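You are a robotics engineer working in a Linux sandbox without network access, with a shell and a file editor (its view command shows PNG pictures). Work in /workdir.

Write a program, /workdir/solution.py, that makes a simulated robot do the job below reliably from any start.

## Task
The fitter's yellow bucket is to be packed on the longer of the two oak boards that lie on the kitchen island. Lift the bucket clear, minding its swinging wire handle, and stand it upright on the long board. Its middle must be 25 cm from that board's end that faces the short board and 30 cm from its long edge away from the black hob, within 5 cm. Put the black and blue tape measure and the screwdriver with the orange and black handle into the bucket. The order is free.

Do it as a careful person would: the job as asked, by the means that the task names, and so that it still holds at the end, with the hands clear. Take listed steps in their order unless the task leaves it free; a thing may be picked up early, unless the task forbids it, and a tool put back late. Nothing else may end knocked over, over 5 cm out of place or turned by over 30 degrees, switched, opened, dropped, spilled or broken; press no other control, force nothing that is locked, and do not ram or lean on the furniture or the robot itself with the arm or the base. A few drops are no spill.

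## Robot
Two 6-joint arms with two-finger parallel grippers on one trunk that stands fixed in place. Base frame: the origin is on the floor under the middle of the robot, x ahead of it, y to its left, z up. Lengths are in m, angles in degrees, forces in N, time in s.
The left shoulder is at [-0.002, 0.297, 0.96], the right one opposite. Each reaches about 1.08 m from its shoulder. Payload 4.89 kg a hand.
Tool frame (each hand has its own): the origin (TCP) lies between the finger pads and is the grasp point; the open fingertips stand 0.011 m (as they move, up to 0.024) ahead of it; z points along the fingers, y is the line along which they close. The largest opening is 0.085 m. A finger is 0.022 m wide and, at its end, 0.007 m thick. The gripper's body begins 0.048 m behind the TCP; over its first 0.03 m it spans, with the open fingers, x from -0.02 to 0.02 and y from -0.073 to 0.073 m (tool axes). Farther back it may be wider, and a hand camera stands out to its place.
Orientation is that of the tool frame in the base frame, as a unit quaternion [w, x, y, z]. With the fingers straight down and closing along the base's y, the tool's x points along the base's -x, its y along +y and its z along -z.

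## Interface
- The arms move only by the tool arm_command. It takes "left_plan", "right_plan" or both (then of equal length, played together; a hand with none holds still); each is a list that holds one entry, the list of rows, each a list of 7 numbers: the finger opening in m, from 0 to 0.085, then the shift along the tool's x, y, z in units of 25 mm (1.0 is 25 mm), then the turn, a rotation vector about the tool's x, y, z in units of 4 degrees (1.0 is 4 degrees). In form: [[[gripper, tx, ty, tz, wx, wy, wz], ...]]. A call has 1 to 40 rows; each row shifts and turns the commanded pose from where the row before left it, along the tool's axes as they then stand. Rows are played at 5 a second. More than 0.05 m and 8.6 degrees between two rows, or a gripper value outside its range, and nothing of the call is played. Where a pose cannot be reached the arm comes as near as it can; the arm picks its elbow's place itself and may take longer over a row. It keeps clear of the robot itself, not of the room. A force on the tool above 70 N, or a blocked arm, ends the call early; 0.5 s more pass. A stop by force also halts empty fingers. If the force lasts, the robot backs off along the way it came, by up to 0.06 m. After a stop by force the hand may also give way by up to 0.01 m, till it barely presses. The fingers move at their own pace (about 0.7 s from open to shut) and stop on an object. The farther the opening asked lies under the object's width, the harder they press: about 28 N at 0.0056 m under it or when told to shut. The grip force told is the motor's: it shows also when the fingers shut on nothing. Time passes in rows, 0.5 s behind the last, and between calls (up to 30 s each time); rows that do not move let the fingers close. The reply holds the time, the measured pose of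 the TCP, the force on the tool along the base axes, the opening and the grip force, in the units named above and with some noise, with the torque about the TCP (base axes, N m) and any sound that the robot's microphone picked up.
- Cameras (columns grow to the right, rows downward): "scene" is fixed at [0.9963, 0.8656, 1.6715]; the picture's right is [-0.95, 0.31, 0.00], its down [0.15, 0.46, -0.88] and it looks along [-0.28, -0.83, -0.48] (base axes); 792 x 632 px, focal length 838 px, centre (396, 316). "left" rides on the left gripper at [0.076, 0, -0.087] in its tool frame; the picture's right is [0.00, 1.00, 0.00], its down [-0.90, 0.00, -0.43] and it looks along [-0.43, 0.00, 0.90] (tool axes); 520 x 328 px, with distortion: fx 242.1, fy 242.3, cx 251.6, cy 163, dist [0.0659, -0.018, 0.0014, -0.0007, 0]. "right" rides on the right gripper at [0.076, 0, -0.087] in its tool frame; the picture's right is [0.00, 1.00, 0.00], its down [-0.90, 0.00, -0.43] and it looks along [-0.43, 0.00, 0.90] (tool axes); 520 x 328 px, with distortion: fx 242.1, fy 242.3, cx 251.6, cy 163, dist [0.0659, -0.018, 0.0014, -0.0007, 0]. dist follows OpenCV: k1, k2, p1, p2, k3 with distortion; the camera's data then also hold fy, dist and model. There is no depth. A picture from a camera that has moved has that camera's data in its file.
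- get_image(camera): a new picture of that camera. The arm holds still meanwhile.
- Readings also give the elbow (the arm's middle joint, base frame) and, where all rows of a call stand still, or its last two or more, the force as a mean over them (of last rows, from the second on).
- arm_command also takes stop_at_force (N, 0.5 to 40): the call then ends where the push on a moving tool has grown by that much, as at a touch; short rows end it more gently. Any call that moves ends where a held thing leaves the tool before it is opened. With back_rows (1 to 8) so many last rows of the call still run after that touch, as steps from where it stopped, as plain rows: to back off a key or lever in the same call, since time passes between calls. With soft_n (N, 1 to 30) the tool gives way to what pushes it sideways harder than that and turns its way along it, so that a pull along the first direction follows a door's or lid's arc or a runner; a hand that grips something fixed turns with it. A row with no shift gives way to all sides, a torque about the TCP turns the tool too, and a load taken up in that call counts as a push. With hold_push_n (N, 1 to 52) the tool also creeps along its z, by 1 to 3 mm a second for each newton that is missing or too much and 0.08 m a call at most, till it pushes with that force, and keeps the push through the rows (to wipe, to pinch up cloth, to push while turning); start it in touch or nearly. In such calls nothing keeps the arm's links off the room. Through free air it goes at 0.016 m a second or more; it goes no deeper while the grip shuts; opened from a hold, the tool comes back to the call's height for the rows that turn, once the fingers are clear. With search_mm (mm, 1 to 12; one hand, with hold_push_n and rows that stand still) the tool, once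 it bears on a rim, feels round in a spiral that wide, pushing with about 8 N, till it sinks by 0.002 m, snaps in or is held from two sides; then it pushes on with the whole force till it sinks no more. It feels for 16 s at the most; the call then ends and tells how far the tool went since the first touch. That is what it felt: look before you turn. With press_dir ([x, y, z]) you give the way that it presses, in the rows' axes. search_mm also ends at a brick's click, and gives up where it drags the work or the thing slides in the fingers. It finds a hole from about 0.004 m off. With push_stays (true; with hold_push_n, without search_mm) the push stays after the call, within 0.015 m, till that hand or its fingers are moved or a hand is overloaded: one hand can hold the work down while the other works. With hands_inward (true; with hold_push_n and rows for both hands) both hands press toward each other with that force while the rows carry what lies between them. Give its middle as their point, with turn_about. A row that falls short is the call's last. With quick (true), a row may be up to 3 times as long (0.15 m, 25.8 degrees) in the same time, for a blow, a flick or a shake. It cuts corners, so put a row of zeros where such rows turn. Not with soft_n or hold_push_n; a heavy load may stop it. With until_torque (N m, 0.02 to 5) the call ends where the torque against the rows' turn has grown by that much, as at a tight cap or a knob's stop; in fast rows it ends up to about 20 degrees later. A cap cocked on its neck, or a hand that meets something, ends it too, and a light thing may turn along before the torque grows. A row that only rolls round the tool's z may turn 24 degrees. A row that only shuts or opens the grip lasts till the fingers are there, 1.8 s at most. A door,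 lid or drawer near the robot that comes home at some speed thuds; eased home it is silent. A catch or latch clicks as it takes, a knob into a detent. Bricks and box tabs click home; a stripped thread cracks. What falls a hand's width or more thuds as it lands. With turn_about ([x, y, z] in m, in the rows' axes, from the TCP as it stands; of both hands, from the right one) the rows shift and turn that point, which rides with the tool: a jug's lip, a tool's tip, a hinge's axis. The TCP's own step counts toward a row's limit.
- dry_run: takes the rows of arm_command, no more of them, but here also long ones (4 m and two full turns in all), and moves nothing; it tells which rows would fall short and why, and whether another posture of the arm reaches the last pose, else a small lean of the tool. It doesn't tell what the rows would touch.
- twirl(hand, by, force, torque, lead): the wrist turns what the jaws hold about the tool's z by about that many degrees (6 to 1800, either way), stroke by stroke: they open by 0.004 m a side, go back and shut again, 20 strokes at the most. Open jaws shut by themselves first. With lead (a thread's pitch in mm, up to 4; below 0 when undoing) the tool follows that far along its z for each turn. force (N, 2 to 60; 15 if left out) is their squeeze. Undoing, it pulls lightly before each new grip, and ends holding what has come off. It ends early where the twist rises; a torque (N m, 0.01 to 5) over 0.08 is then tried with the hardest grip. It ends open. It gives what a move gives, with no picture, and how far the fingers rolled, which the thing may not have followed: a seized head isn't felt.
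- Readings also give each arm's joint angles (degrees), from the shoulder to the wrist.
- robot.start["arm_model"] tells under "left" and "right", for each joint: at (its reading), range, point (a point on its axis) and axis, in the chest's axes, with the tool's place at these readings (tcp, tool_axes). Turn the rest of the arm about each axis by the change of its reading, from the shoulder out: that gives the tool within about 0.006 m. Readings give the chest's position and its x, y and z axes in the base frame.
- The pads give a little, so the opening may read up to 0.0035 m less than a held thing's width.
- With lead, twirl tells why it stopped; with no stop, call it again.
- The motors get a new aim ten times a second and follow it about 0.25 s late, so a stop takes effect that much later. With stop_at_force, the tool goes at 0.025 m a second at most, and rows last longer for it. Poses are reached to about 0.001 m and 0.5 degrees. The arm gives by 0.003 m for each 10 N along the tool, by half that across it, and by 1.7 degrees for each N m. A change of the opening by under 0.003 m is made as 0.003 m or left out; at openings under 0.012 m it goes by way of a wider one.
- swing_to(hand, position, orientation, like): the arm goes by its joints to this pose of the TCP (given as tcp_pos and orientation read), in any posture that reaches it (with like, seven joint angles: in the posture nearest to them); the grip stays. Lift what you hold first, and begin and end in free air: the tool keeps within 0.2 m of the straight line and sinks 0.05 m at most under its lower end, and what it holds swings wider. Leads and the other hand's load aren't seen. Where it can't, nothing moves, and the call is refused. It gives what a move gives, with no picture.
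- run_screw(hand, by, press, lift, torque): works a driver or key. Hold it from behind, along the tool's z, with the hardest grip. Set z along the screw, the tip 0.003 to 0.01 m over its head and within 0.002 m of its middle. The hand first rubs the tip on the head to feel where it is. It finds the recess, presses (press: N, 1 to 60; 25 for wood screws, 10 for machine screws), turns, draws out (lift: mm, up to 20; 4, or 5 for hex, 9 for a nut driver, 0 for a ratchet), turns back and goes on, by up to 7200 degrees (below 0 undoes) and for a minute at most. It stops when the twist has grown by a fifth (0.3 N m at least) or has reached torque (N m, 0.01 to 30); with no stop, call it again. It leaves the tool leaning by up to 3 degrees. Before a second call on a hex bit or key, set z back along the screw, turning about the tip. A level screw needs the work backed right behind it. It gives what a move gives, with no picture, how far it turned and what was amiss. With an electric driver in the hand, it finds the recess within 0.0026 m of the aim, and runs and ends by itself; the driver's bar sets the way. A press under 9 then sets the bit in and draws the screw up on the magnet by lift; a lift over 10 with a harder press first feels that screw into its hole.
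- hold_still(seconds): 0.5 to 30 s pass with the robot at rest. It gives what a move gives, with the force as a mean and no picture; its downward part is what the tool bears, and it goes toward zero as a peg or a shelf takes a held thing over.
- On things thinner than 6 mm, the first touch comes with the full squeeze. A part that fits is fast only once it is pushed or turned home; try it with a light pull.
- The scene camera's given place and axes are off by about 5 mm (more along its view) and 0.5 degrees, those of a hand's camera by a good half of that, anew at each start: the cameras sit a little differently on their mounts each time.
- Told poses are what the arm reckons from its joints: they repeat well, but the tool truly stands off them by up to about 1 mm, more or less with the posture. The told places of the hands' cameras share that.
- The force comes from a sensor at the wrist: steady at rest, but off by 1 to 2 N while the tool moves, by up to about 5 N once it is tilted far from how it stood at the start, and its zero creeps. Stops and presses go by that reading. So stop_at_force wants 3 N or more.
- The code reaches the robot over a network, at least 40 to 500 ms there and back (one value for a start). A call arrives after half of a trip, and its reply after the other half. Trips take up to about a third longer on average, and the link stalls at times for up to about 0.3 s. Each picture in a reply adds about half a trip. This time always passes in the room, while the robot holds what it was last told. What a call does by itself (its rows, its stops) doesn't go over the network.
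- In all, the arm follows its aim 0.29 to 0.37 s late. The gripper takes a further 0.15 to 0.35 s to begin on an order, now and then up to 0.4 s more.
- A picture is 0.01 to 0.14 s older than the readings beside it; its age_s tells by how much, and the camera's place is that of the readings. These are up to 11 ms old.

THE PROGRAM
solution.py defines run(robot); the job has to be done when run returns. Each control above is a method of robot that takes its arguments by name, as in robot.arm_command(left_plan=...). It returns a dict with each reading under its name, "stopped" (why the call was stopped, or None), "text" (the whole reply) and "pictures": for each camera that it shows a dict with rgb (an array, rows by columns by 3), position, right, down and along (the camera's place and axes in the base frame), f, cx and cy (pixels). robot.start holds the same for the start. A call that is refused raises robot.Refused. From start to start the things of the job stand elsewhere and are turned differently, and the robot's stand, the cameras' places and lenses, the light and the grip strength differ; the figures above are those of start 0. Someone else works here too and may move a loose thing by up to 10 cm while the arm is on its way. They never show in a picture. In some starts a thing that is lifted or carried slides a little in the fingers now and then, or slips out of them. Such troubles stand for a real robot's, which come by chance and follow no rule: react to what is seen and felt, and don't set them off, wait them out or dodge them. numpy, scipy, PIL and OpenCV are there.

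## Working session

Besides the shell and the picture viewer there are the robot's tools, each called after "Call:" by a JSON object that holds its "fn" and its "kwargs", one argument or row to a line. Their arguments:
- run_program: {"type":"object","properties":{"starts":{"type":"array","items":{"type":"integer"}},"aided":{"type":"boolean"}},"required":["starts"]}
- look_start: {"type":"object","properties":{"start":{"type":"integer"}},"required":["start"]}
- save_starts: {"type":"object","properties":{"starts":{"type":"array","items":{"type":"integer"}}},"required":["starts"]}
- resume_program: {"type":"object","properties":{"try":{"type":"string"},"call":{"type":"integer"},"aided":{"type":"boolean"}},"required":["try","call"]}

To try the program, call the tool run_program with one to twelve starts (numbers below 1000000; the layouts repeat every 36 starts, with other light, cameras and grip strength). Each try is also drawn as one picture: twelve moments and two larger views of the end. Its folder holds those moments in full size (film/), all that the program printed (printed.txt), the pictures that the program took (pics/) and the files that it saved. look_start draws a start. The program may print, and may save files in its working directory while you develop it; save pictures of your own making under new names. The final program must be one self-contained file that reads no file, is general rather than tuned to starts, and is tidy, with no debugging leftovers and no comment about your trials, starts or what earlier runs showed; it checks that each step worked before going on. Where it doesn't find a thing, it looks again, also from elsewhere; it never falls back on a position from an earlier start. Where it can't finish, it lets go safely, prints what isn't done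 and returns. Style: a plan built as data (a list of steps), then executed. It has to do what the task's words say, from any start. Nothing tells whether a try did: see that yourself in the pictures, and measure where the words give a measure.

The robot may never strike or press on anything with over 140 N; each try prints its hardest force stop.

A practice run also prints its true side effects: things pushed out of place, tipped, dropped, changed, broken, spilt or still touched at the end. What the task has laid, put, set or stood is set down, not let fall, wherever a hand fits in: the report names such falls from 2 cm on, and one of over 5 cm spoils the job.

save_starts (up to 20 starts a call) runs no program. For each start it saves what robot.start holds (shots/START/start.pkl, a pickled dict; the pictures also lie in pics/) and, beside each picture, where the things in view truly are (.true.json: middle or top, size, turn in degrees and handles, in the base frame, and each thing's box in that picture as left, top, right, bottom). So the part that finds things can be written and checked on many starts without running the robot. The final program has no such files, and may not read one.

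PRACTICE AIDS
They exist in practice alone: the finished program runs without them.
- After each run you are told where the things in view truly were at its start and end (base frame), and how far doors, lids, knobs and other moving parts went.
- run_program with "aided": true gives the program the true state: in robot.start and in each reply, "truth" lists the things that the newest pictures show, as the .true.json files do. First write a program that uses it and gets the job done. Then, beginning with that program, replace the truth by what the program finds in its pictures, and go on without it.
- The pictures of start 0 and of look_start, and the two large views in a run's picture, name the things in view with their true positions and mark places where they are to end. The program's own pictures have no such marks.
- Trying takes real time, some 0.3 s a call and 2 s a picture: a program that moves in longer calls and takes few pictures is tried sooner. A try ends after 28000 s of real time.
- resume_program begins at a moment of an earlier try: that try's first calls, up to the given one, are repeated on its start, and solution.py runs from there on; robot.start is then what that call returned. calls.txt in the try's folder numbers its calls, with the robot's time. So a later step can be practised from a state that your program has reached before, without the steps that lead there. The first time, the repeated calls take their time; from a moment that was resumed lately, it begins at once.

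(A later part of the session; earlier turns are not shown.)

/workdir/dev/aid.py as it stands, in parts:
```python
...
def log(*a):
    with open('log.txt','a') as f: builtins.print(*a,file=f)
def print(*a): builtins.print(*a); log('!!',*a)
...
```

```bash
cd /workdir && cat > dev/show.py <<'E'
import sys,re
# compact view of a run's log: only the things that changed;  -q hides the uneventful lines
last={}; q='-q' in sys.argv
for l in open(sys.argv[1]+'/log.txt'):
    l=l.rstrip()
    m=re.match(r"\s+pic (\d+) (\w+) (\[.*?\]) (\{.*\})",l)
    if m:
        T=eval(m[4]); ch={k:v for k,v in T.items() if last.get(k)!=v}; last.update(T)
        if ch: print(' pic',m[1],m[3].split("'")[1],*[f'{k}{v[0]} {v[1]} t{v[2]}' for k,v in ch.items()])
    elif q and l.startswith('  t') and 'stopped' not in l: continue
    elif q and l.startswith('   see') and not re.search(r'None|False|err (\d\d+mm|\d+mm \d\d+deg)|lying|board',l): continue
    else: print(re.sub(r' +',' ',l.replace("'stop_at_force': ",''))[:170])
E
python3 dev/show.py runs/010_start1 | head -42; echo; python3 dev/show.py runs/010_start11 -q
```

```text
== free the hands 0.0
== find the boards 0.0
 pic 0 locate_board bucket[0.85, 0.34, 1.036] 0.0 t0 tape m[0.7, -0.12, 0.937] 161.0 t1 cross [0.716, -0.236, 0.919] -147.0 t0
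 see board [0.558 0.062 0.906] 0.0 (np.float32(0.38562647), np.float32(0.066566125)) (np.float64(0.2501330501818783), np.float64(0.21616836388905844)) [-7. -3. 2.]
== find the bucket 6.7
 see 2 bucket [0.855 0.337 0.906] -4 -1 err 6mm 4deg
== find the tools 12.7
 see 0 tape measure [ 0.693 -0.12 0.94 ] -9 err 7mm 10deg [1. 1. 1. 0.97 0.24]
 see 0 screwdriver [ 0.706 -0.237 0.921] -150 err 10mm 2deg [1. 1. 1. 0.94 2.52 0.4 ]
== feel the board's height 12.7
 t 25.0 right [0.6987, -0.3887, 0.9323] F [-0.2, -0.1, 0.2] w 0.0853 {4}
 t 27.9 right [0.6984, -0.389, 0.915] F [-0.3, 0.6, 1.4] w 0.0853 {4} stopped in row 12 (right hand): the force on the tool changed by as much as was asked; the commanded
 see board [0.558 0.062 0.904] 0.0 (np.float32(0.38562647), np.float32(0.066566125)) (np.float64(0.24983748178633433), np.float64(0.21745202938715616)) [-7. -3. 0.]
== lay the tape measure aside 30.1
 see 3 tape measure [ 0.698 -0.119 0.938] -19 err 2mm 0deg [1.08 1. 1. 1. 0.28]
 t 39.0 right [0.6983, -0.1202, 0.9584] F [-0.4, -0.2, 0.4] w 0.0853 {5}
 see 4 tape measure [ 0.699 -0.119 0.938] -19 err 1mm 0deg [1.05 0.97 1. 0.99 0.28]
 t 41.2 right [0.6983, -0.1202, 0.9585] F [-0.8, 0.1, 1.1] w 0.0319 {}
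 t 52.5 right [0.7178, -0.6679, 0.9784] F [-0.3, 0.2, -2.3] w 0.0319 {5}
 t 55.6 right [0.7172, -0.6675, 0.9583] F [-0.5, -0.3, -1.2] w 0.0319 {4} stopped in row 12 (right hand): the force on the tool changed by as much as was asked; the comma
 t 57.3 right [0.7173, -0.6676, 0.9584] F [0.1, -0.2, 0.3] w 0.0853 {}
 pic 5 lay_aside tape m[0.719, -0.668, 0.937] 159.0 t1
 see 5 tape measure [ 0.717 -0.667 0.938] -21 err 3mm 0deg [1.08 1. 1. 1. 0.28]
== lay the screwdriver aside 59.5
 see 6 screwdriver [ 0.716 -0.237 0.919] -148 err 1mm 0deg [1.08 1. 1. 1.02 3.04 0.64]
 t 70.7 right [0.7542, -0.2137, 0.9308] F [-0.5, 0.1, 0.5] w 0.0853 {5}
 see 7 screwdriver [ 0.716 -0.237 0.919] -148 err 1mm 0deg [1.07 0.99 1. 1.17 2.95 0.71]
 t 73.1 right [0.7541, -0.2136, 0.931] F [-0.7, -0.2, 2.6] w 0.0335 {}
 t 83.5 right [0.724, -0.4745, 0.9505] F [-0.1, 0.0, -0.6] w 0.0335 {5}
 t 86.6 right [0.7238, -0.4745, 0.931] F [-0.4, -0.1, 0.5] w 0.0335 {4} stopped in row 12 (right hand): the force on the tool changed by as much as was asked; the command
 t 88.5 right [0.7238, -0.4745, 0.9311] F [-0.3, 0.1, 0.1] w 0.0853 {}
 pic 8 lay_aside cross [0.768, -0.479, 0.919] -6.0 t0
 see 8 screwdriver [ 0.769 -0.479 0.919] -7 err 1mm 1deg [1.08 1. 1. 0.95 3.12 0.84]
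== lift the bucket to the long board's near corner 90.7
 see 9 bucket [0.854 0.341 0.904] -4 -1 err 4mm 4deg
 t 100.2 left [0.7534, 0.4342, 1.2017] F [-0.8, -0.2, -0.8] w 0.0605 {}
 t 104.4 left [0.7611, 0.4296, 1.1266] F [-0.3, 0.1, -0.5] w 0.0605 {6}
 t 106.5 left [0.7613, 0.4299, 1.1262] F [-0.5, 0.1, -0.2] w 0.0136 {}
 t 125.2 left [0.5838, -0.1577, 1.1262] F [-1.4, -0.4, -0.3] w 0.0139 {10}
 t 128.5 left [0.5824, -0.1568, 1.1253] F [-0.1, 0.3, -0.7] w 0.0605 {}
 pic 11 view bucket[0.714, -0.179, 1.036] 36.0 t0
 see 11 bucket [ 0.71 -0.182 0.904] 34 -1 err 5mm 2deg

== free the hands 0.0
== find the boards 0.0
 pic 0 locate_board bucket[0.8, 0.34, 1.036] 0.0 t0 tape m[0.801, -0.034, 0.937] -69.0 t1 cross [0.611, -0.006, 0.919] -75.0 t0
 see board [0.5154 0.0733 0.89 ] 0.5 (np.float32(0.47924697), np.float32(0.16129489)) (np.float64(0.2622671127319336), np.float64(0.1732946236928304)) [ 0.4 8.3 -14. ]
== find the bucket 7.4
 see 2 bucket False False None False
 see 3 bucket [0.81 0.335 0.89 ] 0 None err 11mm 0deg
 see 4 bucket [0.794 0.334 0.89 ] 0 None err 8mm 0deg
 see 5 bucket [0.789 0.321 0.89 ] 0 None err 22mm 0deg
 see 6 bucket [0.808 0.338 0.89 ] 4 None err 8mm 4deg
 see 7 bucket [0.794 0.335 0.89 ] 4 None err 8mm 4deg
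 see 8 bucket False False None False
 see 9 bucket False False None False
 see 10 bucket False False None False
!! Could not find the bucket: no upright bucket is to be seen.
== free the hands 49.5
== find the bucket 49.5
 see 11 bucket False False None False
 see 12 bucket [0.808 0.337 0.89 ] 2 None err 8mm 2deg
 see 13 bucket [0.794 0.334 0.89 ] 2 None err 9mm 2deg
 see 14 bucket False False None False
 see 15 bucket [0.81 0.335 0.89 ] 2 None err 11mm 2deg
 see 16 bucket [0.793 0.334 0.89 ] 2 None err 9mm 2deg
 see 17 bucket [0.788 0.32 0.89 ] 2 None err 23mm 2deg
 see 18 bucket [0.808 0.337 0.89 ] 4 None err 9mm 4deg
 see 19 bucket [0.793 0.334 0.89 ] 4 None err 9mm 4deg
 see 20 bucket False False None False
 see 21 bucket False False None False
 see 22 bucket False False None False
!! Could not find the bucket: no upright bucket is to be seen.
== free the hands 99.2
== find the bucket 99.2
 see 23 bucket False False None False
 see 24 bucket [0.808 0.338 0.89 ] 0 None err 8mm 0deg
 see 25 bucket [0.793 0.335 0.89 ] 0 None err 9mm 0deg
 see 26 bucket False False None False
 see 27 bucket [0.81 0.335 0.89 ] 0 None err 11mm 0deg
 see 28 bucket [0.794 0.334 0.89 ] 0 None err 8mm 0deg
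 see 29 bucket [0.789 0.321 0.89 ] 0 None err 22mm 0deg
== find the tools 134.0
== feel the board's height 134.0
 t 148.7 right [0.6589, -0.3757, 0.9141] F [-0.1, 0.0, 1.0] w 0.0852 {4} stopped in row 6 (right hand): the force on the tool changed by as much as was asked; the command
 see board [0.5094 0.0652 0.9031] 0.5 (np.float32(0.47924697), np.float32(0.16129489)) (np.float64(0.2630543020319811), np.float64(0.18599071699319428)) [-5.6 0.2 -0.9]
== lay the tape measure aside 151.1
 t 166.6 right [0.8003, -0.0327, 1.0068] F [0.3, -0.1, -0.3] w 0.0216 {} stopped in row 5 (right hand): the held thing left the tool; the commanded pose is now the measur
!! Could not lay the tape measure aside: the tape measure did not come up with the hand.
== free the hands 166.6
!! Could not free the hands: the tape measure has slipped out of the right hand.
== free the hands 173.9
== find the bucket 173.9
 pic 33 view tape m[0.801, -0.033, 0.937] -70.0 t1
== find the tools 181.1
 see 34 tape measure None None None
 see 35 tape measure [ 0.796 -0.037 0.937] 100 err 6mm 10deg [0.81 0.96 0.59 0.98 0.06]
== lay the tape measure aside 196.3
 t 221.6 right [0.6748, -0.6629, 0.9685] F [-0.8, 0.0, -1.5] w 0.032 {4} stopped in row 7 (right hand): the force on the tool changed by as much as was asked; the command
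 pic 39 lay_aside tape m[0.674, -0.663, 0.937] 158.0 t1
== lay the screwdriver aside 226.1
 t 237.9 right [0.599, 0.0361, 0.9375] F [0.5, -0.2, 2.4] w 0.0852 {5} stopped in row 16 (right hand): the force on the tool changed by as much as was asked; the commande
 pic 41 pick_up cross [0.566, -0.074, 0.919] -80.0 t0
 t 254.7 right [0.5843, -0.124, 0.9788] F [-0.1, 0.3, 0.3] w 0.0 {} stopped in row 7 (right hand): the held thing left the tool; the commanded pose is now the measured on
!! Could not lay the screwdriver aside: the screwdriver has slipped out of the right hand.
== free the hands 254.7
== find the bucket 254.7
 pic 44 view cross [0.577, -0.103, 0.919] -71.0 t22
== find the tools 263.0
== lay the screwdriver aside 275.6
 t 290.6 right [0.5639, -0.0619, 0.9796] F [-0.5, 0.0, -0.6] w 0.0 {} stopped in row 6 (right hand): the held thing left the tool; the commanded pose is now the measured 
!! Could not lay the screwdriver aside: the screwdriver has slipped out of the right hand.
== free the hands 290.6
== find the bucket 290.6
 pic 49 view cross [0.574, -0.093, 0.919] -76.0 t0
== find the tools 299.2
== lay the screwdriver aside 312.0
 t 337.3 right [0.6814, -0.4693, 0.9293] F [-0.4, -0.1, 0.3] w 0.0332 {4} stopped in row 12 (right hand): the force on the tool changed by as much as was asked; the comma
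 pic 54 lay_aside cross [0.722, -0.473, 0.919] -5.0 t0
== lift the bucket to the long board's near corner 341.6
 t 374.6 left [0.5376, -0.1389, 1.1301] F [0.1, 0.2, -1.9] w 0.0148 {10} stopped in row 18 (left hand): the force on the tool changed by as much as was asked; the command
 t 377.2 left [0.5383, -0.1388, 1.1296] F [0.2, 0.0, -1.9] w 0.0148 {10} stopped in row 3 (left hand): the force on the tool changed by as much as was asked; the commande
 pic 57 view bucket[0.662, -0.19, 1.036] 14.0 t0
== put the screwdriver into the bucket 390.6
 t 407.6 right [0.6826, -0.4691, 1.058] F [0.6, 0.1, 0.6] w 0.0 {} stopped in row 6 (right hand): the held thing left the tool; the commanded pose is now the measured one
!! Could not put the screwdriver into the bucket: the screwdriver has slipped out of the right hand.
== free the hands 407.6
== find the bucket 407.6
 pic 60 view cross [0.716, -0.47, 0.919] -4.0 t0
== find the tools 413.7
== put the screwdriver into the bucket 420.6
 pic 65 lower_into_bucket cross [0.657, -0.191, 1.221] 15.0 t15
 pic 66 view bucket[0.658, -0.193, 1.036] 16.0 t0 cross [0.656, -0.187, 0.925] 17.0 t48
== put the tape measure into the bucket 467.9
 pic 69 lower_into_bucket tape m[0.64, -0.146, 1.226] 150.0 t8
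 t 510.2 right [0.647, -0.1535, 0.9715] F [-0.1, -0.2, -2.0] w 0.032 {4} stopped in row 11 (right hand): the force on the tool changed by as much as was asked; the comman
 pic 70 view bucket[0.659, -0.193, 1.036] 15.0 t0 tape m[0.635, -0.147, 0.941] 151.0 t1 cross [0.657, -0.188, 0.925] 17.0 t48
== lift the bucket to its place 522.0
 t 544.5 right [0.6904, -0.1328, 1.1328] F [0.8, -0.5, -1.4] w 0.0148 {10} stopped in row 16 (right hand): the force on the tool changed by as much as was asked; the comm
 t 547.0 right [0.6911, -0.1329, 1.1327] F [-0.5, 0.0, -1.6] w 0.0148 {10} stopped in row 4 (right hand): the force on the tool changed by as much as was asked; the comma
 t 549.6 right [0.6911, -0.1329, 1.1327] F [0.0, -0.5, -2.5] w 0.0148 {10} stopped in row 4 (right hand): the force on the tool changed by as much as was asked; the comma
 t 552.1 right [0.6911, -0.1327, 1.1327] F [-1.0, -0.4, -1.5] w 0.0148 {10} stopped in row 4 (right hand): the force on the tool changed by as much as was asked; the comm
 pic 73 view bucket[0.811, -0.194, 1.036] 9.0 t0 tape m[0.844, -0.15, 0.941] 154.0 t1 cross [0.809, -0.188, 0.925] 10.0 t48
== look the job over 562.2
== free the hands 564.5
== draw the hands back 564.5
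!! The packed bucket stands at its place.
```

```bash
cd /workdir && wc -l dev/src/*.py && cat dev/src/10_head.py && cat dev/build.sh dev/aid.py
```

```text
  161 dev/src/10_head.py
  338 dev/src/20_vision.py
  196 dev/src/30_arm.py
  558 dev/src/40_job.py
   93 dev/src/50_plan.py
 1346 total
"""Stand the yellow bucket on the long oak board and pack two tools into it.

The tools are laid aside, the left hand lifts the bucket by its rim onto the
long board's near corner, the right hand lowers the tools into it there and
then lifts it on to its place.  Lengths are in metres, angles in degrees, and
places are in the robot's base frame.
"""
from collections import namedtuple
from itertools import product

import cv2
import numpy as np
from scipy.ndimage import map_coordinates
from scipy.spatial.transform import Rotation

BUCKET, TAPE, DRIVER = "bucket", "tape measure", "screwdriver"
ROUNDS = 9

# Places on the boards: (from the long edge away from the hob, from the long board's end at the short board).
GOAL, GOAL_SLACK = (0.30, 0.25), 0.025
LOADING_PLACES = [(0.15, 0.25), (0.15, 0.22), (0.15, 0.19), (0.15, 0.16), (0.13, 0.14)]
WAITING_PLACES = [GOAL, (0.30, 0.12), (0.30, 0.45), (0.15, 0.45), (0.15, 0.11)]
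ASIDE = {DRIVER: [(0.21, 0.54), (0.23, 0.62), (0.16, 0.68), (0.33, 0.58), (0.16, 0.84)],
         TAPE: [(0.16, 0.73), (0.14, 0.82), (0.26, 0.76), (0.12, 0.60), (0.10, 0.50)]}
TOUCH_PLACES = [(0.14, 0.45), (0.14, 0.65), (0.14, 0.25), (0.12, 0.85)]
LOOKING_PLACES = {BUCKET: [(0.28, -0.33), (0.25, 0.2), (0.25, 0.65)],
                  TAPE: [(0.22, 0.3), (0.22, 0.7), (0.2, 0.0), (0.45, 0.4), (0.22, -0.35), (0.22, 1.0)]}
LOOKING_PLACES[DRIVER] = LOOKING_PLACES[TAPE]
BOARD_DEPTH = 0.68

# Where the right hand stands for a first look at the island.
SURVEY_POINTS = [(0.39, -0.17, 1.36), (0.44, -0.38, 1.33), (0.30, -0.22, 1.38), (0.47, -0.12, 1.32), (0.34, -0.45, 1.36)]

# The bucket, from the middle of its foot.  Its x axis runs through the handle's ears, its y axis to the spout.
BUCKET_HEIGHT, BUCKET_FLOOR = 0.265, 0.004
FOOT_RADIUS, WALL_RADIUS, MOUTH_RADIUS, SPOUT_RADIUS = 0.102, 0.132, 0.137, 0.149
WIRE_RADIUS, WIRE_HEIGHT = 0.147, 0.248
PINCH_DEPTH, PINCH_RADIUS, PINCH_LEAN, PINCH_OPENING, PINCH_HOVER = 0.042, 0.130, 8.0, 0.06, 0.075
LIFT_HEIGHT, CARRY_HEIGHT = 0.065, 0.045

# The hand, in tool axes.
OPEN, HOVER = 0.085, 0.10
CAMERA_PLACE = np.array([0.076, 0.0, -0.087])

UP = np.array([0.0, 0.0, 1.0])
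FINGERS_DOWN = np.diag([-1.0, 1.0, -1.0])


class Setback(Exception):
    """A step did not work out; the robot has to look again and plan anew."""


# ---------------------------------------------------------------- geometry

class Pose(namedtuple("Pose", "p R")):
    """A frame: its origin and a matrix whose columns are its axes."""

    def place(self, points):
        return self.p + np.asarray(points) @ self.R.T

    def then(self, other):
        return Pose(self.place(other.p), self.R @ other.R)

    def inverse(self):
        return Pose(-self.R.T @ self.p, self.R.T)

    def raised(self, height):
        return Pose(self.p + height * UP, self.R)

    def backed(self, distance):
        return Pose(self.p - distance * self.R[:, 2], self.R)

    @property
    def yaw(self):
        return bearing(self.R[:, 0])


def turn(yaw=0.0, pitch=0.0, roll=0.0):
    """Rotation about z, then the new y (positive dips x), then the new x."""
    return Rotation.from_euler("ZYX", [yaw, pitch, roll], degrees=True).as_matrix()


def hand_axes(yaw, lean=0.0, roll=0.0):
    """Fingers down and leaning towards `yaw`, which is also where the camera looks."""
    return turn(yaw, -lean, roll) @ FINGERS_DOWN


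def heading(yaw):
    yaw = np.radians(yaw)
    return np.stack([np.cos(yaw), np.sin(yaw), 0.0 * yaw], -1)


def bearing(vector):
    return np.degrees(np.arctan2(vector[1], vector[0]))


def wrap(angle):
    return (angle + 180.0) % 360.0 - 180.0


def flat_distance(a, b):
    return np.linalg.norm((np.asarray(a) - b)[..., :2], axis=-1)


def angle_between(R0, R1):
    return np.degrees(Rotation.from_matrix(R0.T @ R1).magnitude())


def ring(radius, height, count=72):
    return radius * heading(np.arange(count) * 360.0 / count) + height * UP


def distance_to_way(point, start, end):
    run = (end - start) * [1, 1, 0]
    return flat_distance(point, start + np.clip((point - start) @ run / (run @ run + 1e-9), 0, 1) * run)


def fingertip(opening):
    """How far the fingertips stand ahead of the TCP."""
    return 0.024 - 0.013 * (opening / OPEN) ** 2


class Board(namedtuple("Board", "corner across along")):
    """The long board's top: its corner by the robot and the short board, and its two edges."""

    def at(self, u, v):
        return self.corner + u * self.across + v * self.along

    def measure(self, point):
        return (point - self.corner) @ self.across, (point - self.corner) @ self.along


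# ---------------------------------------------------------------- the tools' shapes

# The screwdriver's x axis runs from its middle to its tip; this is its handle's radius along x.
HANDLE_PROFILE = [(-0.102, 0.011), (-0.096, 0.0150), (-0.070, 0.0163), (-0.045, 0.0150),
                  (-0.022, 0.0122), (-0.006, 0.0120)]
DRIVER_GRIP = -0.045
# The tape measure's x axis is its length, y its thickness and z its height when it stands.
TAPE_SIZE = np.array([0.072, 0.032, 0.067])

# Each tool as balls (x, y, z, radius), for keeping clear of it.
BALLS = {
    DRIVER: np.array([[x, 0, 0, 0.0155] for x in np.linspace(-0.087, -0.02, 5)]
                     + [[x, 0, 0, 0.003] for x in np.linspace(0.0, 0.099, 8)]),
    TAPE: np.array([[x, 0, z, 0.016] for x in (-0.02, 0, 0.02) for z in (-0.0175, 0, 0.0175)]),
}


def placed_balls(name, pose):
    return np.c_[pose.place(BALLS[name][:, :3]), BALLS[name][:, 3]]


def underside(name, pose):
    balls = placed_balls(name, pose)
    return (balls[:, 2] - balls[:, 3]).min()


def stands(tape):
    return abs(tape.R[2, 2]) > 0.7

#!/bin/bash
# build.sh dev | final
cd /workdir; S="dev/src/10_head.py dev/src/20_vision.py dev/src/30_arm.py dev/src/40_job.py dev/src/50_plan.py"
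if [ "$1" = final ]; then cat $S | grep -v "DBG\[" > solution.py; else cat $S dev/aid.py $2 > solution.py; fi
python3 -m py_compile solution.py && wc -l solution.py

# ---- development only: a log of calls, pictures and the finders' errors
import pickle,builtins,sys
DBG={}; LOG=[]; TR={}
def log(*a):
    with open('log.txt','a') as f: builtins.print(*a,file=f)
def print(*a): builtins.print(*a); log('!!',*a)
_picture=Arm.picture
def picture(self):
    rb=self.link.robot; got={}
    class Spy:
        def get_image(s,camera): got.update(rb.get_image(camera=camera)); return got
    self.link.robot=Spy()
    try: p=_picture(self)
    finally: self.link.robot=rb
    p.truth={t['name']:t for t in got.get('truth',[])}; TR.update(p.truth)
    f=sys._getframe(); names=[]
    while f and len(names)<8: names.append(f.f_code.co_name); f=f.f_back
    n=len(LOG); LOG.append(n); p.n=n
    pickle.dump(dict(pic=got['pictures'][self.side],cam=self.side,opening=self.opening,truth=p.truth,who=names,state={k:v for k,v in self.link.state.items() if k.startswith(self.side)}),open(f'v{n:03d}.pkl','wb'))
    log('  pic',n,self.side,[x for x in names[1:] if x not in('picture','run','execute','<genexpr>')][:3],{k[:6]:(t['centre'],t['yaw'],t.get('tilt'),t.get('foot_top_z')) for k,t in p.truth.items() if k in('bucket','tape measure','cross screwdriver')})
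    return p
Arm.picture=picture
_play=Link.play
def _p(self,side,rows,**o):
    r=_play(self,side,rows,**o); s=self.state
    if r or o or len(rows)==2 and not any(rows[0][1:]): log('  t',s['t'],side,s[side+'_tcp_pos'],'F',s[side+'_contact_force'],'w',s[side+'_opening'],o,(r or '')[:110])
    if 'out of reach' in s['text']: log('  REACH',[l for l in s['text'].split('\n') if 'reach' in l])
    return r
Link.play=_p
_ft=find_tool
def find_tool(picture,name,*a):
    r=_ft(picture,name,*a); t=picture.truth.get({TAPE:'tape measure',DRIVER:'cross screwdriver'}[name]); e=''
    if r and t:
        c=np.array(t['centre']); y=t['yaw'] if name==TAPE else bearing(c-t['handles'][0]); per=180 if name==TAPE else 360
        e=f'err {flat_distance(r.p,c)*1e3:.0f}mm {abs((r.yaw-y+per/2)%per-per/2):.0f}deg'
    log('   see',picture.n,name,r and r.p.round(3),r and round(r.yaw),'lying' if r and name==TAPE and not stands(r) else '',e,DBG['f'] and np.round(DBG['f'],2)); return r
_sb=spot_bucket
def spot_bucket(job,picture):
    r=_sb(job,picture); t=picture.truth.get('bucket')
    log('   see',picture.n,'bucket',r and job.bucket.p.round(3),r and round(job.bucket.yaw),job.handle_side,r and t and f"err {flat_distance(job.bucket.p,t['centre'])*1e3:.0f}mm {abs(wrap(job.bucket.yaw-t['yaw'])):.0f}deg"); return r
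_fb=find_board
def find_board(p,h):
    b=_fb(p,h); t=TR.get('long oak board')
    log('   see board',b and b.corner.round(4),b and round(bearing(b.across),1),DBG.get('h'),DBG.get('e'),b and t and ((b.corner-t['top']-[-0.335,0.531,0])*1e3).round(1)); return b
_ex=execute
def execute(job,plan):
    def logged(s): return Step(s.words,lambda j,*a:(log('==',s.words,j.right.link.state['t']),s.action(j,*a)),s.arguments)
    return _ex(job,[logged(s) for s in plan])
```

```bash
cd /workdir && cat dev/src/20_vision.py
```

```text
# ---------------------------------------------------------------- pictures

class Picture:
    """One picture with its camera, and how strongly each pixel shows the things' colours."""

    def __init__(self, shot, opening=None):
        self.camera = Pose(np.array(shot["position"]), np.array([shot["right"], shot["down"], shot["along"]]).T)
        self.focal = np.array([shot["f"], shot.get("fy", shot["f"])])
        self.centre = np.array([shot["cx"], shot["cy"]])
        self.distortion = np.array(shot.get("dist", np.zeros(5)), float)
        self.rgb = cv2.GaussianBlur(np.asarray(shot["rgb"], np.float32), (0, 0), 0.8) + 1.0
        self.free = np.ones(self.rgb.shape[:2], bool)
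        if opening is not None:
            self.hide_fingers(opening)
        red, green, blue = np.moveaxis(self.rgb, 2, 0)
        light = np.percentile(red[self.free], 70)
        self.darkness = -np.log(green / light + 0.05)
        self.redness = (red - green) / (red + 0.05 * light)
        self.blueness = (blue - red) / (blue + 0.15 * light)
        self.yellowness = (green - blue) / (green + 0.3 * light) - 2 * np.maximum(0, np.abs(self.redness - 0.12) - 0.17)

    def within(self, polygon):
        corners = np.round(np.clip(polygon, -5000, 5000)).astype(np.int32)
        return cv2.fillPoly(np.zeros(self.free.shape, np.uint8), [corners], 1) > 0

    def hide_balls(self, balls):
        for *middle, radius in balls:
            middle = np.array(middle)
            self.free &= ~self.within(self.project(middle) + ring(radius + 0.007, 0, 16)[:, :2] * self.scale_at(middle))

    def hide_fingers(self, opening):
        finger = np.array([(0, 0.10), (0.14, 0.10), (0.32, 0.31), (0.66, 0.35), (1.2, 0.7), (0.07, 0.7), (0, 0.42)])
        for side in (-1, 1):
            self.free &= ~self.within((finger + [4.1 * opening - 0.035, 0]) * [side, 1] * self.focal + self.centre)
        self.free[int(self.centre[1] + 0.61 * self.focal[1]):] = False

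    def project(self, points):
        """Pixels of the points; those behind the camera come out far outside the picture."""
        x, y, z = np.moveaxis((points - self.camera.p) @ self.camera.R, -1, 0)
        x, y = x / np.maximum(z, 1e-3), y / np.maximum(z, 1e-3)
        k1, k2, p1, p2, k3 = self.distortion
        r2 = np.minimum(x * x + y * y, 2.0)
        gain, near = 1 + r2 * (k1 + r2 * (k2 + r2 * k3)), r2 < 2.0
        return self.centre + self.focal * np.stack([x * gain + near * (2 * p1 * x * y + p2 * (r2 + 2 * x * x)),
                                                    y * gain + near * (2 * p2 * x * y + p1 * (r2 + 2 * y * y))], -1)

    def ray(self, pixel):
        matrix = np.array([[self.focal[0], 0, self.centre[0]], [0, self.focal[1], self.centre[1]], [0, 0, 1]])
        x, y = cv2.undistortPoints(np.array([[pixel]], float), matrix, self.distortion).ravel()
        return self.camera.R @ [x, y, 1.0]

    def point_at_height(self, pixel, height):
        ray = self.ray(pixel)
        return self.camera.p + ray * (height - self.camera.p[2]) / min(ray[2], -0.05)

    def scale_at(self, point):
        """Pixels to the metre at a point."""
        return self.focal[0] / max(0.02, (point - self.camera.p) @ self.camera.R[:, 2])

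    def sample(self, shade, pixels):
        """The shade at the pixels; NaN where they are hidden or outside the picture."""
        where = [pixels[..., 1], pixels[..., 0]]
        seen = map_coordinates(self.free.view(np.uint8), where, order=0) > 0
        return np.where(seen, map_coordinates(shade, where, order=1, mode="nearest"), np.nan)

    def look_up(self, shade, points):
        return self.sample(shade, self.project(points))

    def blobs(self, mask):
        """The middle and area of each patch of the mask, the largest first."""
        _, _, stats, middles = cv2.connectedComponentsWithStats((mask & self.free).astype(np.uint8))
        return sorted(zip(middles[1:], stats[1:, cv2.CC_STAT_AREA]), key=lambda blob: -blob[1])


def mean_of_seen(values, otherwise=0.0, axis=None):
    seen = np.isfinite(values)
    count = seen.sum(axis)
    return np.where(count > 0, np.where(seen, values, 0.0).sum(axis) / np.maximum(count, 1), otherwise)


def outline(picture, shape, pose, count=90):
    """Points round a convex thing, and their outward normals in the picture."""
    corners = pose.place(shape)
    pixels = picture.project(corners)
    first = cv2.convexHull(pixels.astype(np.float32), returnPoints=False).ravel()
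    second = np.roll(first, -1)
    edges = pixels[second] - pixels[first]
    marks = np.r_[0, np.cumsum(np.linalg.norm(corners[second] - corners[first], axis=1))]
    steps = np.interp(np.linspace(0, marks[-1], count, endpoint=False), marks, np.arange(len(marks)))
    edge, share = steps.astype(int), (steps % 1)[:, None]
    normals = edges[edge, ::-1] * [1, -1] / (np.linalg.norm(edges[edge], axis=1, keepdims=True) + 1e-9)
    return (1 - share) * corners[first[edge]] + share * corners[second[edge]], normals


def edge_steps(picture, shade, points, normals, reach):
    """How much the shade falls outwards, at each pixel within `reach` pixels of the outline's points."""
    offsets = np.arange(-reach - 2, reach + 3)
    profile = picture.sample(shade, picture.project(points)[:, None] + offsets[:, None] * normals[:, None])
    return profile[:, :-4] - profile[:, 4:], offsets[2:-2]


Fit = namedtuple("Fit", "pose support seen")


def fit_outline(picture, shade, contrast, shape, pose, reaches, turning=True):
    """Slide and turn a thing till its outline lies where the shade falls by `contrast`.

    `reaches` are the distances searched, round by round.  The fit tells what share
    of the outline is seen, and what share of that lies on an edge.
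    """
    radius = np.linalg.norm(shape[:, :2], axis=1).max()
    for reach in reaches:
        points, normals = outline(picture, shape, pose)
        span = int(np.clip(reach * picture.scale_at(points.mean(0)), 2, 60))
        steps, offsets = edge_steps(picture, shade, points, normals, span)
        steps = np.nan_to_num(steps) * (1 - 0.5 * (offsets / span) ** 2)
        miss, trust = offsets[steps.argmax(1)], np.clip(steps.max(1) / contrast, 0, 1) ** 2
        pixels = picture.project(points)
        moves = [[1, 0, 0], [0, 1, 0], turning * np.cross(UP, points - pose.p) / radius]
        J = np.stack([((picture.project(points + 1e-4 * np.array(move)) - pixels) * normals).sum(1) / 1e-4
                      for move in moves], 1)
        weights = trust
        for _ in range(6):
            change = np.linalg.solve(J.T @ (weights[:, None] * J) + 1e5 * np.eye(3), J.T @ (weights * miss))
            weights = trust / (1 + ((miss - J @ change) / (1 + span / 6)) ** 2)
        pose = Pose(pose.p + change * [1, 1, 0], turn(np.clip(np.degrees(change[2] / radius), -25, 25)) @ pose.R)
    points, normals = outline(picture, shape, pose)
    span = int(np.clip(0.003 * picture.scale_at(points.mean(0)), 1, 6))
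    strength = np.clip(edge_steps(picture, shade, points, normals, span)[0].max(1) / contrast, 0, 1)
    sides = np.floor(np.arctan2(normals[:, 1], normals[:, 0]) / (np.pi / 4))
    by_side = np.array([mean_of_seen(strength[sides == side], np.nan) for side in np.unique(sides)])
    return Fit(pose, float(mean_of_seen(strength) + mean_of_seen(by_side)) / 2, np.isfinite(strength).mean())


def grid(xs, ys, height):
    return np.stack(np.broadcast_arrays(xs[:, None], ys[None], height), -1)


# ---------------------------------------------------------------- finding the boards

def worktop_height(first, second):
    """The height at which two pictures of the worktop match best, or None."""
    heights, matches = np.arange(0.65, 1.15, 0.004), []
    for height in heights:
        points = grid(np.arange(0.35, 1.1, 0.005), np.arange(-0.5, 0.4, 0.005), height)
        a, b = (np.stack(np.gradient(picture.look_up(picture.darkness, points))) for picture in (first, second))
        a, b = (np.where(np.isfinite(a + b), np.tanh(slope / 0.03), 0.0) for slope in (a, b))
        matches.append((a * b).sum() / (np.sqrt((a * a).sum() * (b * b).sum()) + 1e-6))
    DBG['h']=(max(matches),np.median(matches))
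    return heights[np.argmax(matches)] if max(matches) > np.median(matches) + 0.05 else None


def find_edge(pictures, origin, yaw, lengths, offsets, slack):
    """The strongest straight edge that is lighter on its left, running about along `yaw` near the origin.

    Returns its strength, a point of it and its direction.
    """
    best = (0.0, None, None)
    for direction in yaw + np.arange(-slack, slack + 0.1, 0.5):
        points = origin + offsets[:, None, None] * heading(direction + 90.0) + lengths[:, None] * heading(direction)
        views = np.stack([picture.look_up(picture.darkness, points) for picture in pictures])
        steps = np.clip(views[:, :-4] - views[:, 4:], -0.3, 0.3)
        strength = np.nansum(steps, axis=(0, 2)) / np.maximum(np.isfinite(steps).sum((0, 2)), len(lengths))
        if strength.max() > best[0]:
            best = (strength.max(), origin + offsets[strength.argmax() + 2] * heading(direction + 90.0), direction)
    return best


def find_board(pictures, height):
    """The long board, from its edge that faces the robot and its end at the gap between the boards; or None."""
    near, point, yaw = find_edge(pictures, np.array([0.6, 0.0, height]), -90.0,
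                                 np.arange(-0.3, 0.7, 0.01), np.arange(-0.25, 0.25, 0.002), 12.0)
    if near < 0.1:
        return None
    end, corner, _ = find_edge(pictures, point, yaw - 90.0,
                               np.arange(-0.5, -0.02, 0.005), np.arange(-0.4, 0.4, 0.002), 0.0)
    DBG['e']=(near,end)
    return Board(corner, heading(yaw + 90.0), heading(yaw)) if end > 0.1 else None


# ---------------------------------------------------------------- finding the bucket

MOUTH = np.r_[ring(MOUTH_RADIUS, BUCKET_HEIGHT), [[0.0, SPOUT_RADIUS, BUCKET_HEIGHT]]]


def fit_bucket(picture, guess):
    return fit_outline(picture, picture.yellowness, 0.12, MOUTH, guess, (0.02, 0.015, 0.01, 0.006), turning=False)


def mouth_contrast(picture, feet, count):
    """Round the mouths of buckets standing at `feet`: how much yellower it is inside than outside."""
    inside, outside = (picture.look_up(picture.yellowness, feet + ring(MOUTH_RADIUS + off, BUCKET_HEIGHT, count))
                       for off in (-0.016, 0.016))
    return np.clip(inside - outside, -0.2, 0.2)


def search_bucket(picture, height):
    feet = grid(np.arange(0.35, 1.3, 0.015), np.arange(-1.0, 1.0, 0.015), height).reshape(-1, 1, 3)
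    return feet[np.nansum(mouth_contrast(picture, feet, 24), axis=1).argmax(), 0]


def spout_yaw(picture, foot):
    """The bucket's yaw, from where its spout bulges out of the round mouth; None if no spout shows."""
    angles, radii = np.arange(0.0, 360.0, 2.0), MOUTH_RADIUS + np.arange(-0.012, 0.024, 0.001)
    shade = picture.look_up(picture.yellowness, foot + BUCKET_HEIGHT * UP + radii[:, None, None] * heading(angles))
    shade = np.clip(shade, np.nanmedian(shade[:4]) - 0.14, None)
    steps = shade[:-5] - shade[5:]
    flank = np.arange(17)
    bulge = np.round(np.maximum(0.0, 1 - flank / 11.0) * (SPOUT_RADIUS - MOUTH_RADIUS) * 1000).astype(int)
    rows = np.arange(5, 15)[:, None, None]
    gains = []
    for side in (-1, 1):
        columns = (np.arange(len(angles))[:, None] + side * flank) % len(angles)
        spout, plain = (np.nansum(steps[rows + shape, columns], axis=2) for shape in (bulge, 0 * bulge))
        gains.append((spout - plain.max(0)) / len(flank))
    gain = np.max(gains, axis=1).min(0)
    DBG['s']=gain.max(),np.sort(gain[np.abs(wrap(angles-angles[gain.argmax()]))>30])[-1]
    return angles[gain.argmax()] - 90.0 if gain.max() > 0.014 else None


def wire_shows(picture, bucket, side):
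    """The share of the way from ear to ear, round one side of the bucket (1 or -1 in y), that shows grey wire."""
    pixels = picture.project(bucket.place(WIRE_RADIUS * heading(side * np.arange(6.0, 175.0, 4.0)) + WIRE_HEIGHT * UP))
    normals = np.gradient(pixels, axis=0)[:, ::-1] * [1, -1]
    normals /= np.linalg.norm(normals, axis=1, keepdims=True)
    shade = picture.sample(picture.yellowness, pixels[:, None] + np.arange(-10, 11)[:, None] * normals[:, None])
    light = picture.sample(picture.darkness, pixels[:, None] + np.arange(-5, 6)[:, None] * normals[:, None]) < 0.8
    beside, wire = np.minimum(shade[:, :-10], shade[:, 10:]), shade[:, 5:-5]
    return (light & (wire < 0.65 * beside) & (wire < beside - 0.03)).any(1).mean()


# ---------------------------------------------------------------- finding the tools

def tape_shape():
    rim = ring(0.035, 0.0, 20)[:, [0, 2, 1]]
    body = np.r_[rim, [[-0.033, 0, -0.0335], [0.033, 0, -0.0335]]]
    return np.concatenate([part + [0, side * half, 0] for part, half in ((body, 0.014), (0.7 * rim, 0.019))
                           for side in (-1, 1)])


SHAPES = {TAPE: tape_shape(),
          DRIVER: np.concatenate([ring(radius, x, 12)[:, ::-1] for x, radius in HANDLE_PROFILE])}
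HANDLE_ENDS, HANDLE_MIDDLE = (-0.013, -0.095), np.linspace(-0.072, -0.036, 5)


def along_x(xs, y=0.0):
    return np.stack(np.broadcast_arrays(np.asarray(xs, float), y, 0.0), -1)


def seeds(picture, mask, height, least, most):
    """Places of the mask's patches that are between `least` and `most` across, if they lie at that height."""
    places = []
    for pixel, area in picture.blobs(mask)[:60]:
        place = picture.point_at_height(pixel, height)
        if area >= 3 and least < np.sqrt(area) / picture.scale_at(place) < most:
            places.append(place)
    return places


def tape_guesses(picture, floor):
    """Poses, standing and lying, on the dark patch round each spot of blue."""
    middles = []
    for middle in seeds(picture, picture.blueness > 0.1, floor + 0.035, 0.003, 0.06):
        for radius in (0.055, 0.05, 0.045):
            points = middle + grid(np.linspace(-radius, radius, 21), np.linspace(-radius, radius, 21), 0.0)
            dark = picture.look_up(picture.darkness + 2 * np.maximum(picture.blueness - picture.redness, -0.5), points)
            weights = np.nan_to_num(np.clip(dark - np.nanpercentile(dark, 30) - 0.3, 0, 0.4)) + 1e-6
            weights *= flat_distance(points, middle) < radius
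            middle = (weights[..., None] * points).sum((0, 1)) / weights.sum()
        if all(flat_distance(middle, other) > 0.012 for other in middles):
            middles.append(middle)
    return [Pose(picture.point_at_height(picture.project(middle), floor + height / 2), turn(yaw, 0, roll))
            for middle in middles[:4] for height, roll, step in ((TAPE_SIZE[2], 0, 30), (TAPE_SIZE[1], 90, 90))
            for yaw in range(0, 360 if roll else 180, step)]


def tape_likeness(picture, pose):
    """From 0 to 1: is the thing dark, with some blue?"""
    rim = outline(picture, SHAPES[TAPE], pose, 40)[0] - pose.p
    inside, outside = pose.p + np.sqrt(np.linspace(0.02, 0.9, 10))[:, None, None] * rim, pose.p + 1.35 * rim
    ground = np.percentile(np.nan_to_num(picture.look_up(picture.darkness, outside), nan=1.0), 30)
    blue = picture.look_up(picture.blueness, inside)
    dark = (picture.look_up(picture.darkness, inside) > ground + 0.3) | (blue > 0.05)
    DBG['l']=(dark.sum() / max(1, np.isfinite(blue).sum()), (blue > 0.05).mean())
    return min(1.0, dark.sum() / max(1, np.isfinite(blue).sum()) / 0.7, (blue > 0.05).mean() / 0.02)


def driver_guesses(picture, floor):
    """Poses with an end of the handle on a spot of orange and its middle on something dark."""
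    orange = picture.redness > max(0.29, np.median(picture.redness[picture.free]) + 0.12)
    yaws, guesses = np.arange(0.0, 360.0, 7.5), []
    for spot, end in product(seeds(picture, orange, floor + 0.015, 0.006, 0.045), HANDLE_ENDS):
        middles = spot + (HANDLE_MIDDLE - end)[:, None, None] * heading(yaws)
        dark = mean_of_seen(picture.look_up(picture.darkness - 2 * picture.redness, middles), -1.0, axis=0)
        guesses += [(dark.max() - np.median(dark), Pose(spot - end * heading(yaw), turn(yaw)))
                    for yaw in yaws[dark.argmax()] + [-8, 0, 8]]
    return [pose for _, pose in sorted(guesses, key=lambda guess: -guess[0])[:48]]


def driver_likeness(picture, pose):
    """From 0 to 1: is the handle black behind an orange neck, with a shaft ahead of it?"""
    def colour(xs, y=0.0, z=0.008):
        points = pose.place(along_x(xs, y) + z * UP)
        return np.stack([picture.look_up(picture.darkness, points), picture.look_up(picture.redness, points)])

    middle = mean_of_seen(colour(HANDLE_MIDDLE), np.nan, axis=1)
    ground = np.fmin(*(mean_of_seen(colour(HANDLE_MIDDLE, y, 0.0)[0], np.nan) for y in (-0.03, 0.03)))
    black = middle[0] - ground
    neck = np.nan_to_num(colour(np.linspace(-0.018, -0.006, 5)) - middle[:, None])
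    orange = np.minimum(-neck[0] / 0.15, neck[1] / 0.1).max()
    across = along_x(np.linspace(0.006, 0.06, 12)[:, None], np.linspace(-0.014, 0.014, 15))
    grey = picture.look_up(picture.darkness + 2 * picture.blueness, pose.place(across))
    ridge = grey[:, 3:-3].max(1) - np.maximum(grey[:, :2].mean(1), grey[:, -2:].mean(1))
    shaft = np.nanmedian(ridge) if np.isfinite(ridge).sum() > 2 else 0.12
    DBG['l']=(black,orange,shaft)
    handle = np.nan_to_num(np.clip([black / 0.4, orange], 0, 1)).min()
    return handle * np.interp(shaft, [0.04, 0.2], [0.75, 1.0])


def find_tool(picture, name, floor, plausible, guess=None):
    """The pose of a tool that lies at the floor's height and at a plausible place, or None."""
    if name == TAPE:
        guesses, likeness = tape_guesses(picture, floor), tape_likeness
        shade = picture.darkness + picture.blueness
    else:
        guesses, likeness = driver_guesses(picture, floor), driver_likeness
        shade = picture.darkness + 3 * picture.redness
    best, best_score = None, 0.6
    DBG['f']=None
    for pose in ([guess] if guess else []) + guesses:
        if plausible(pose.p):
            fit = fit_outline(picture, shade, 0.4, SHAPES[name], pose, (0.012, 0.01, 0.007, 0.005, 0.004))
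            score = fit.support * likeness(picture, fit.pose) * min(1.0, fit.seen + 0.25) + 0.08 * (pose is guess)
            if score > best_score and plausible(fit.pose.p):
                best, best_score = fit.pose, score
                DBG['f']=(score,fit.support,fit.seen,*DBG['l'])
    return best
```

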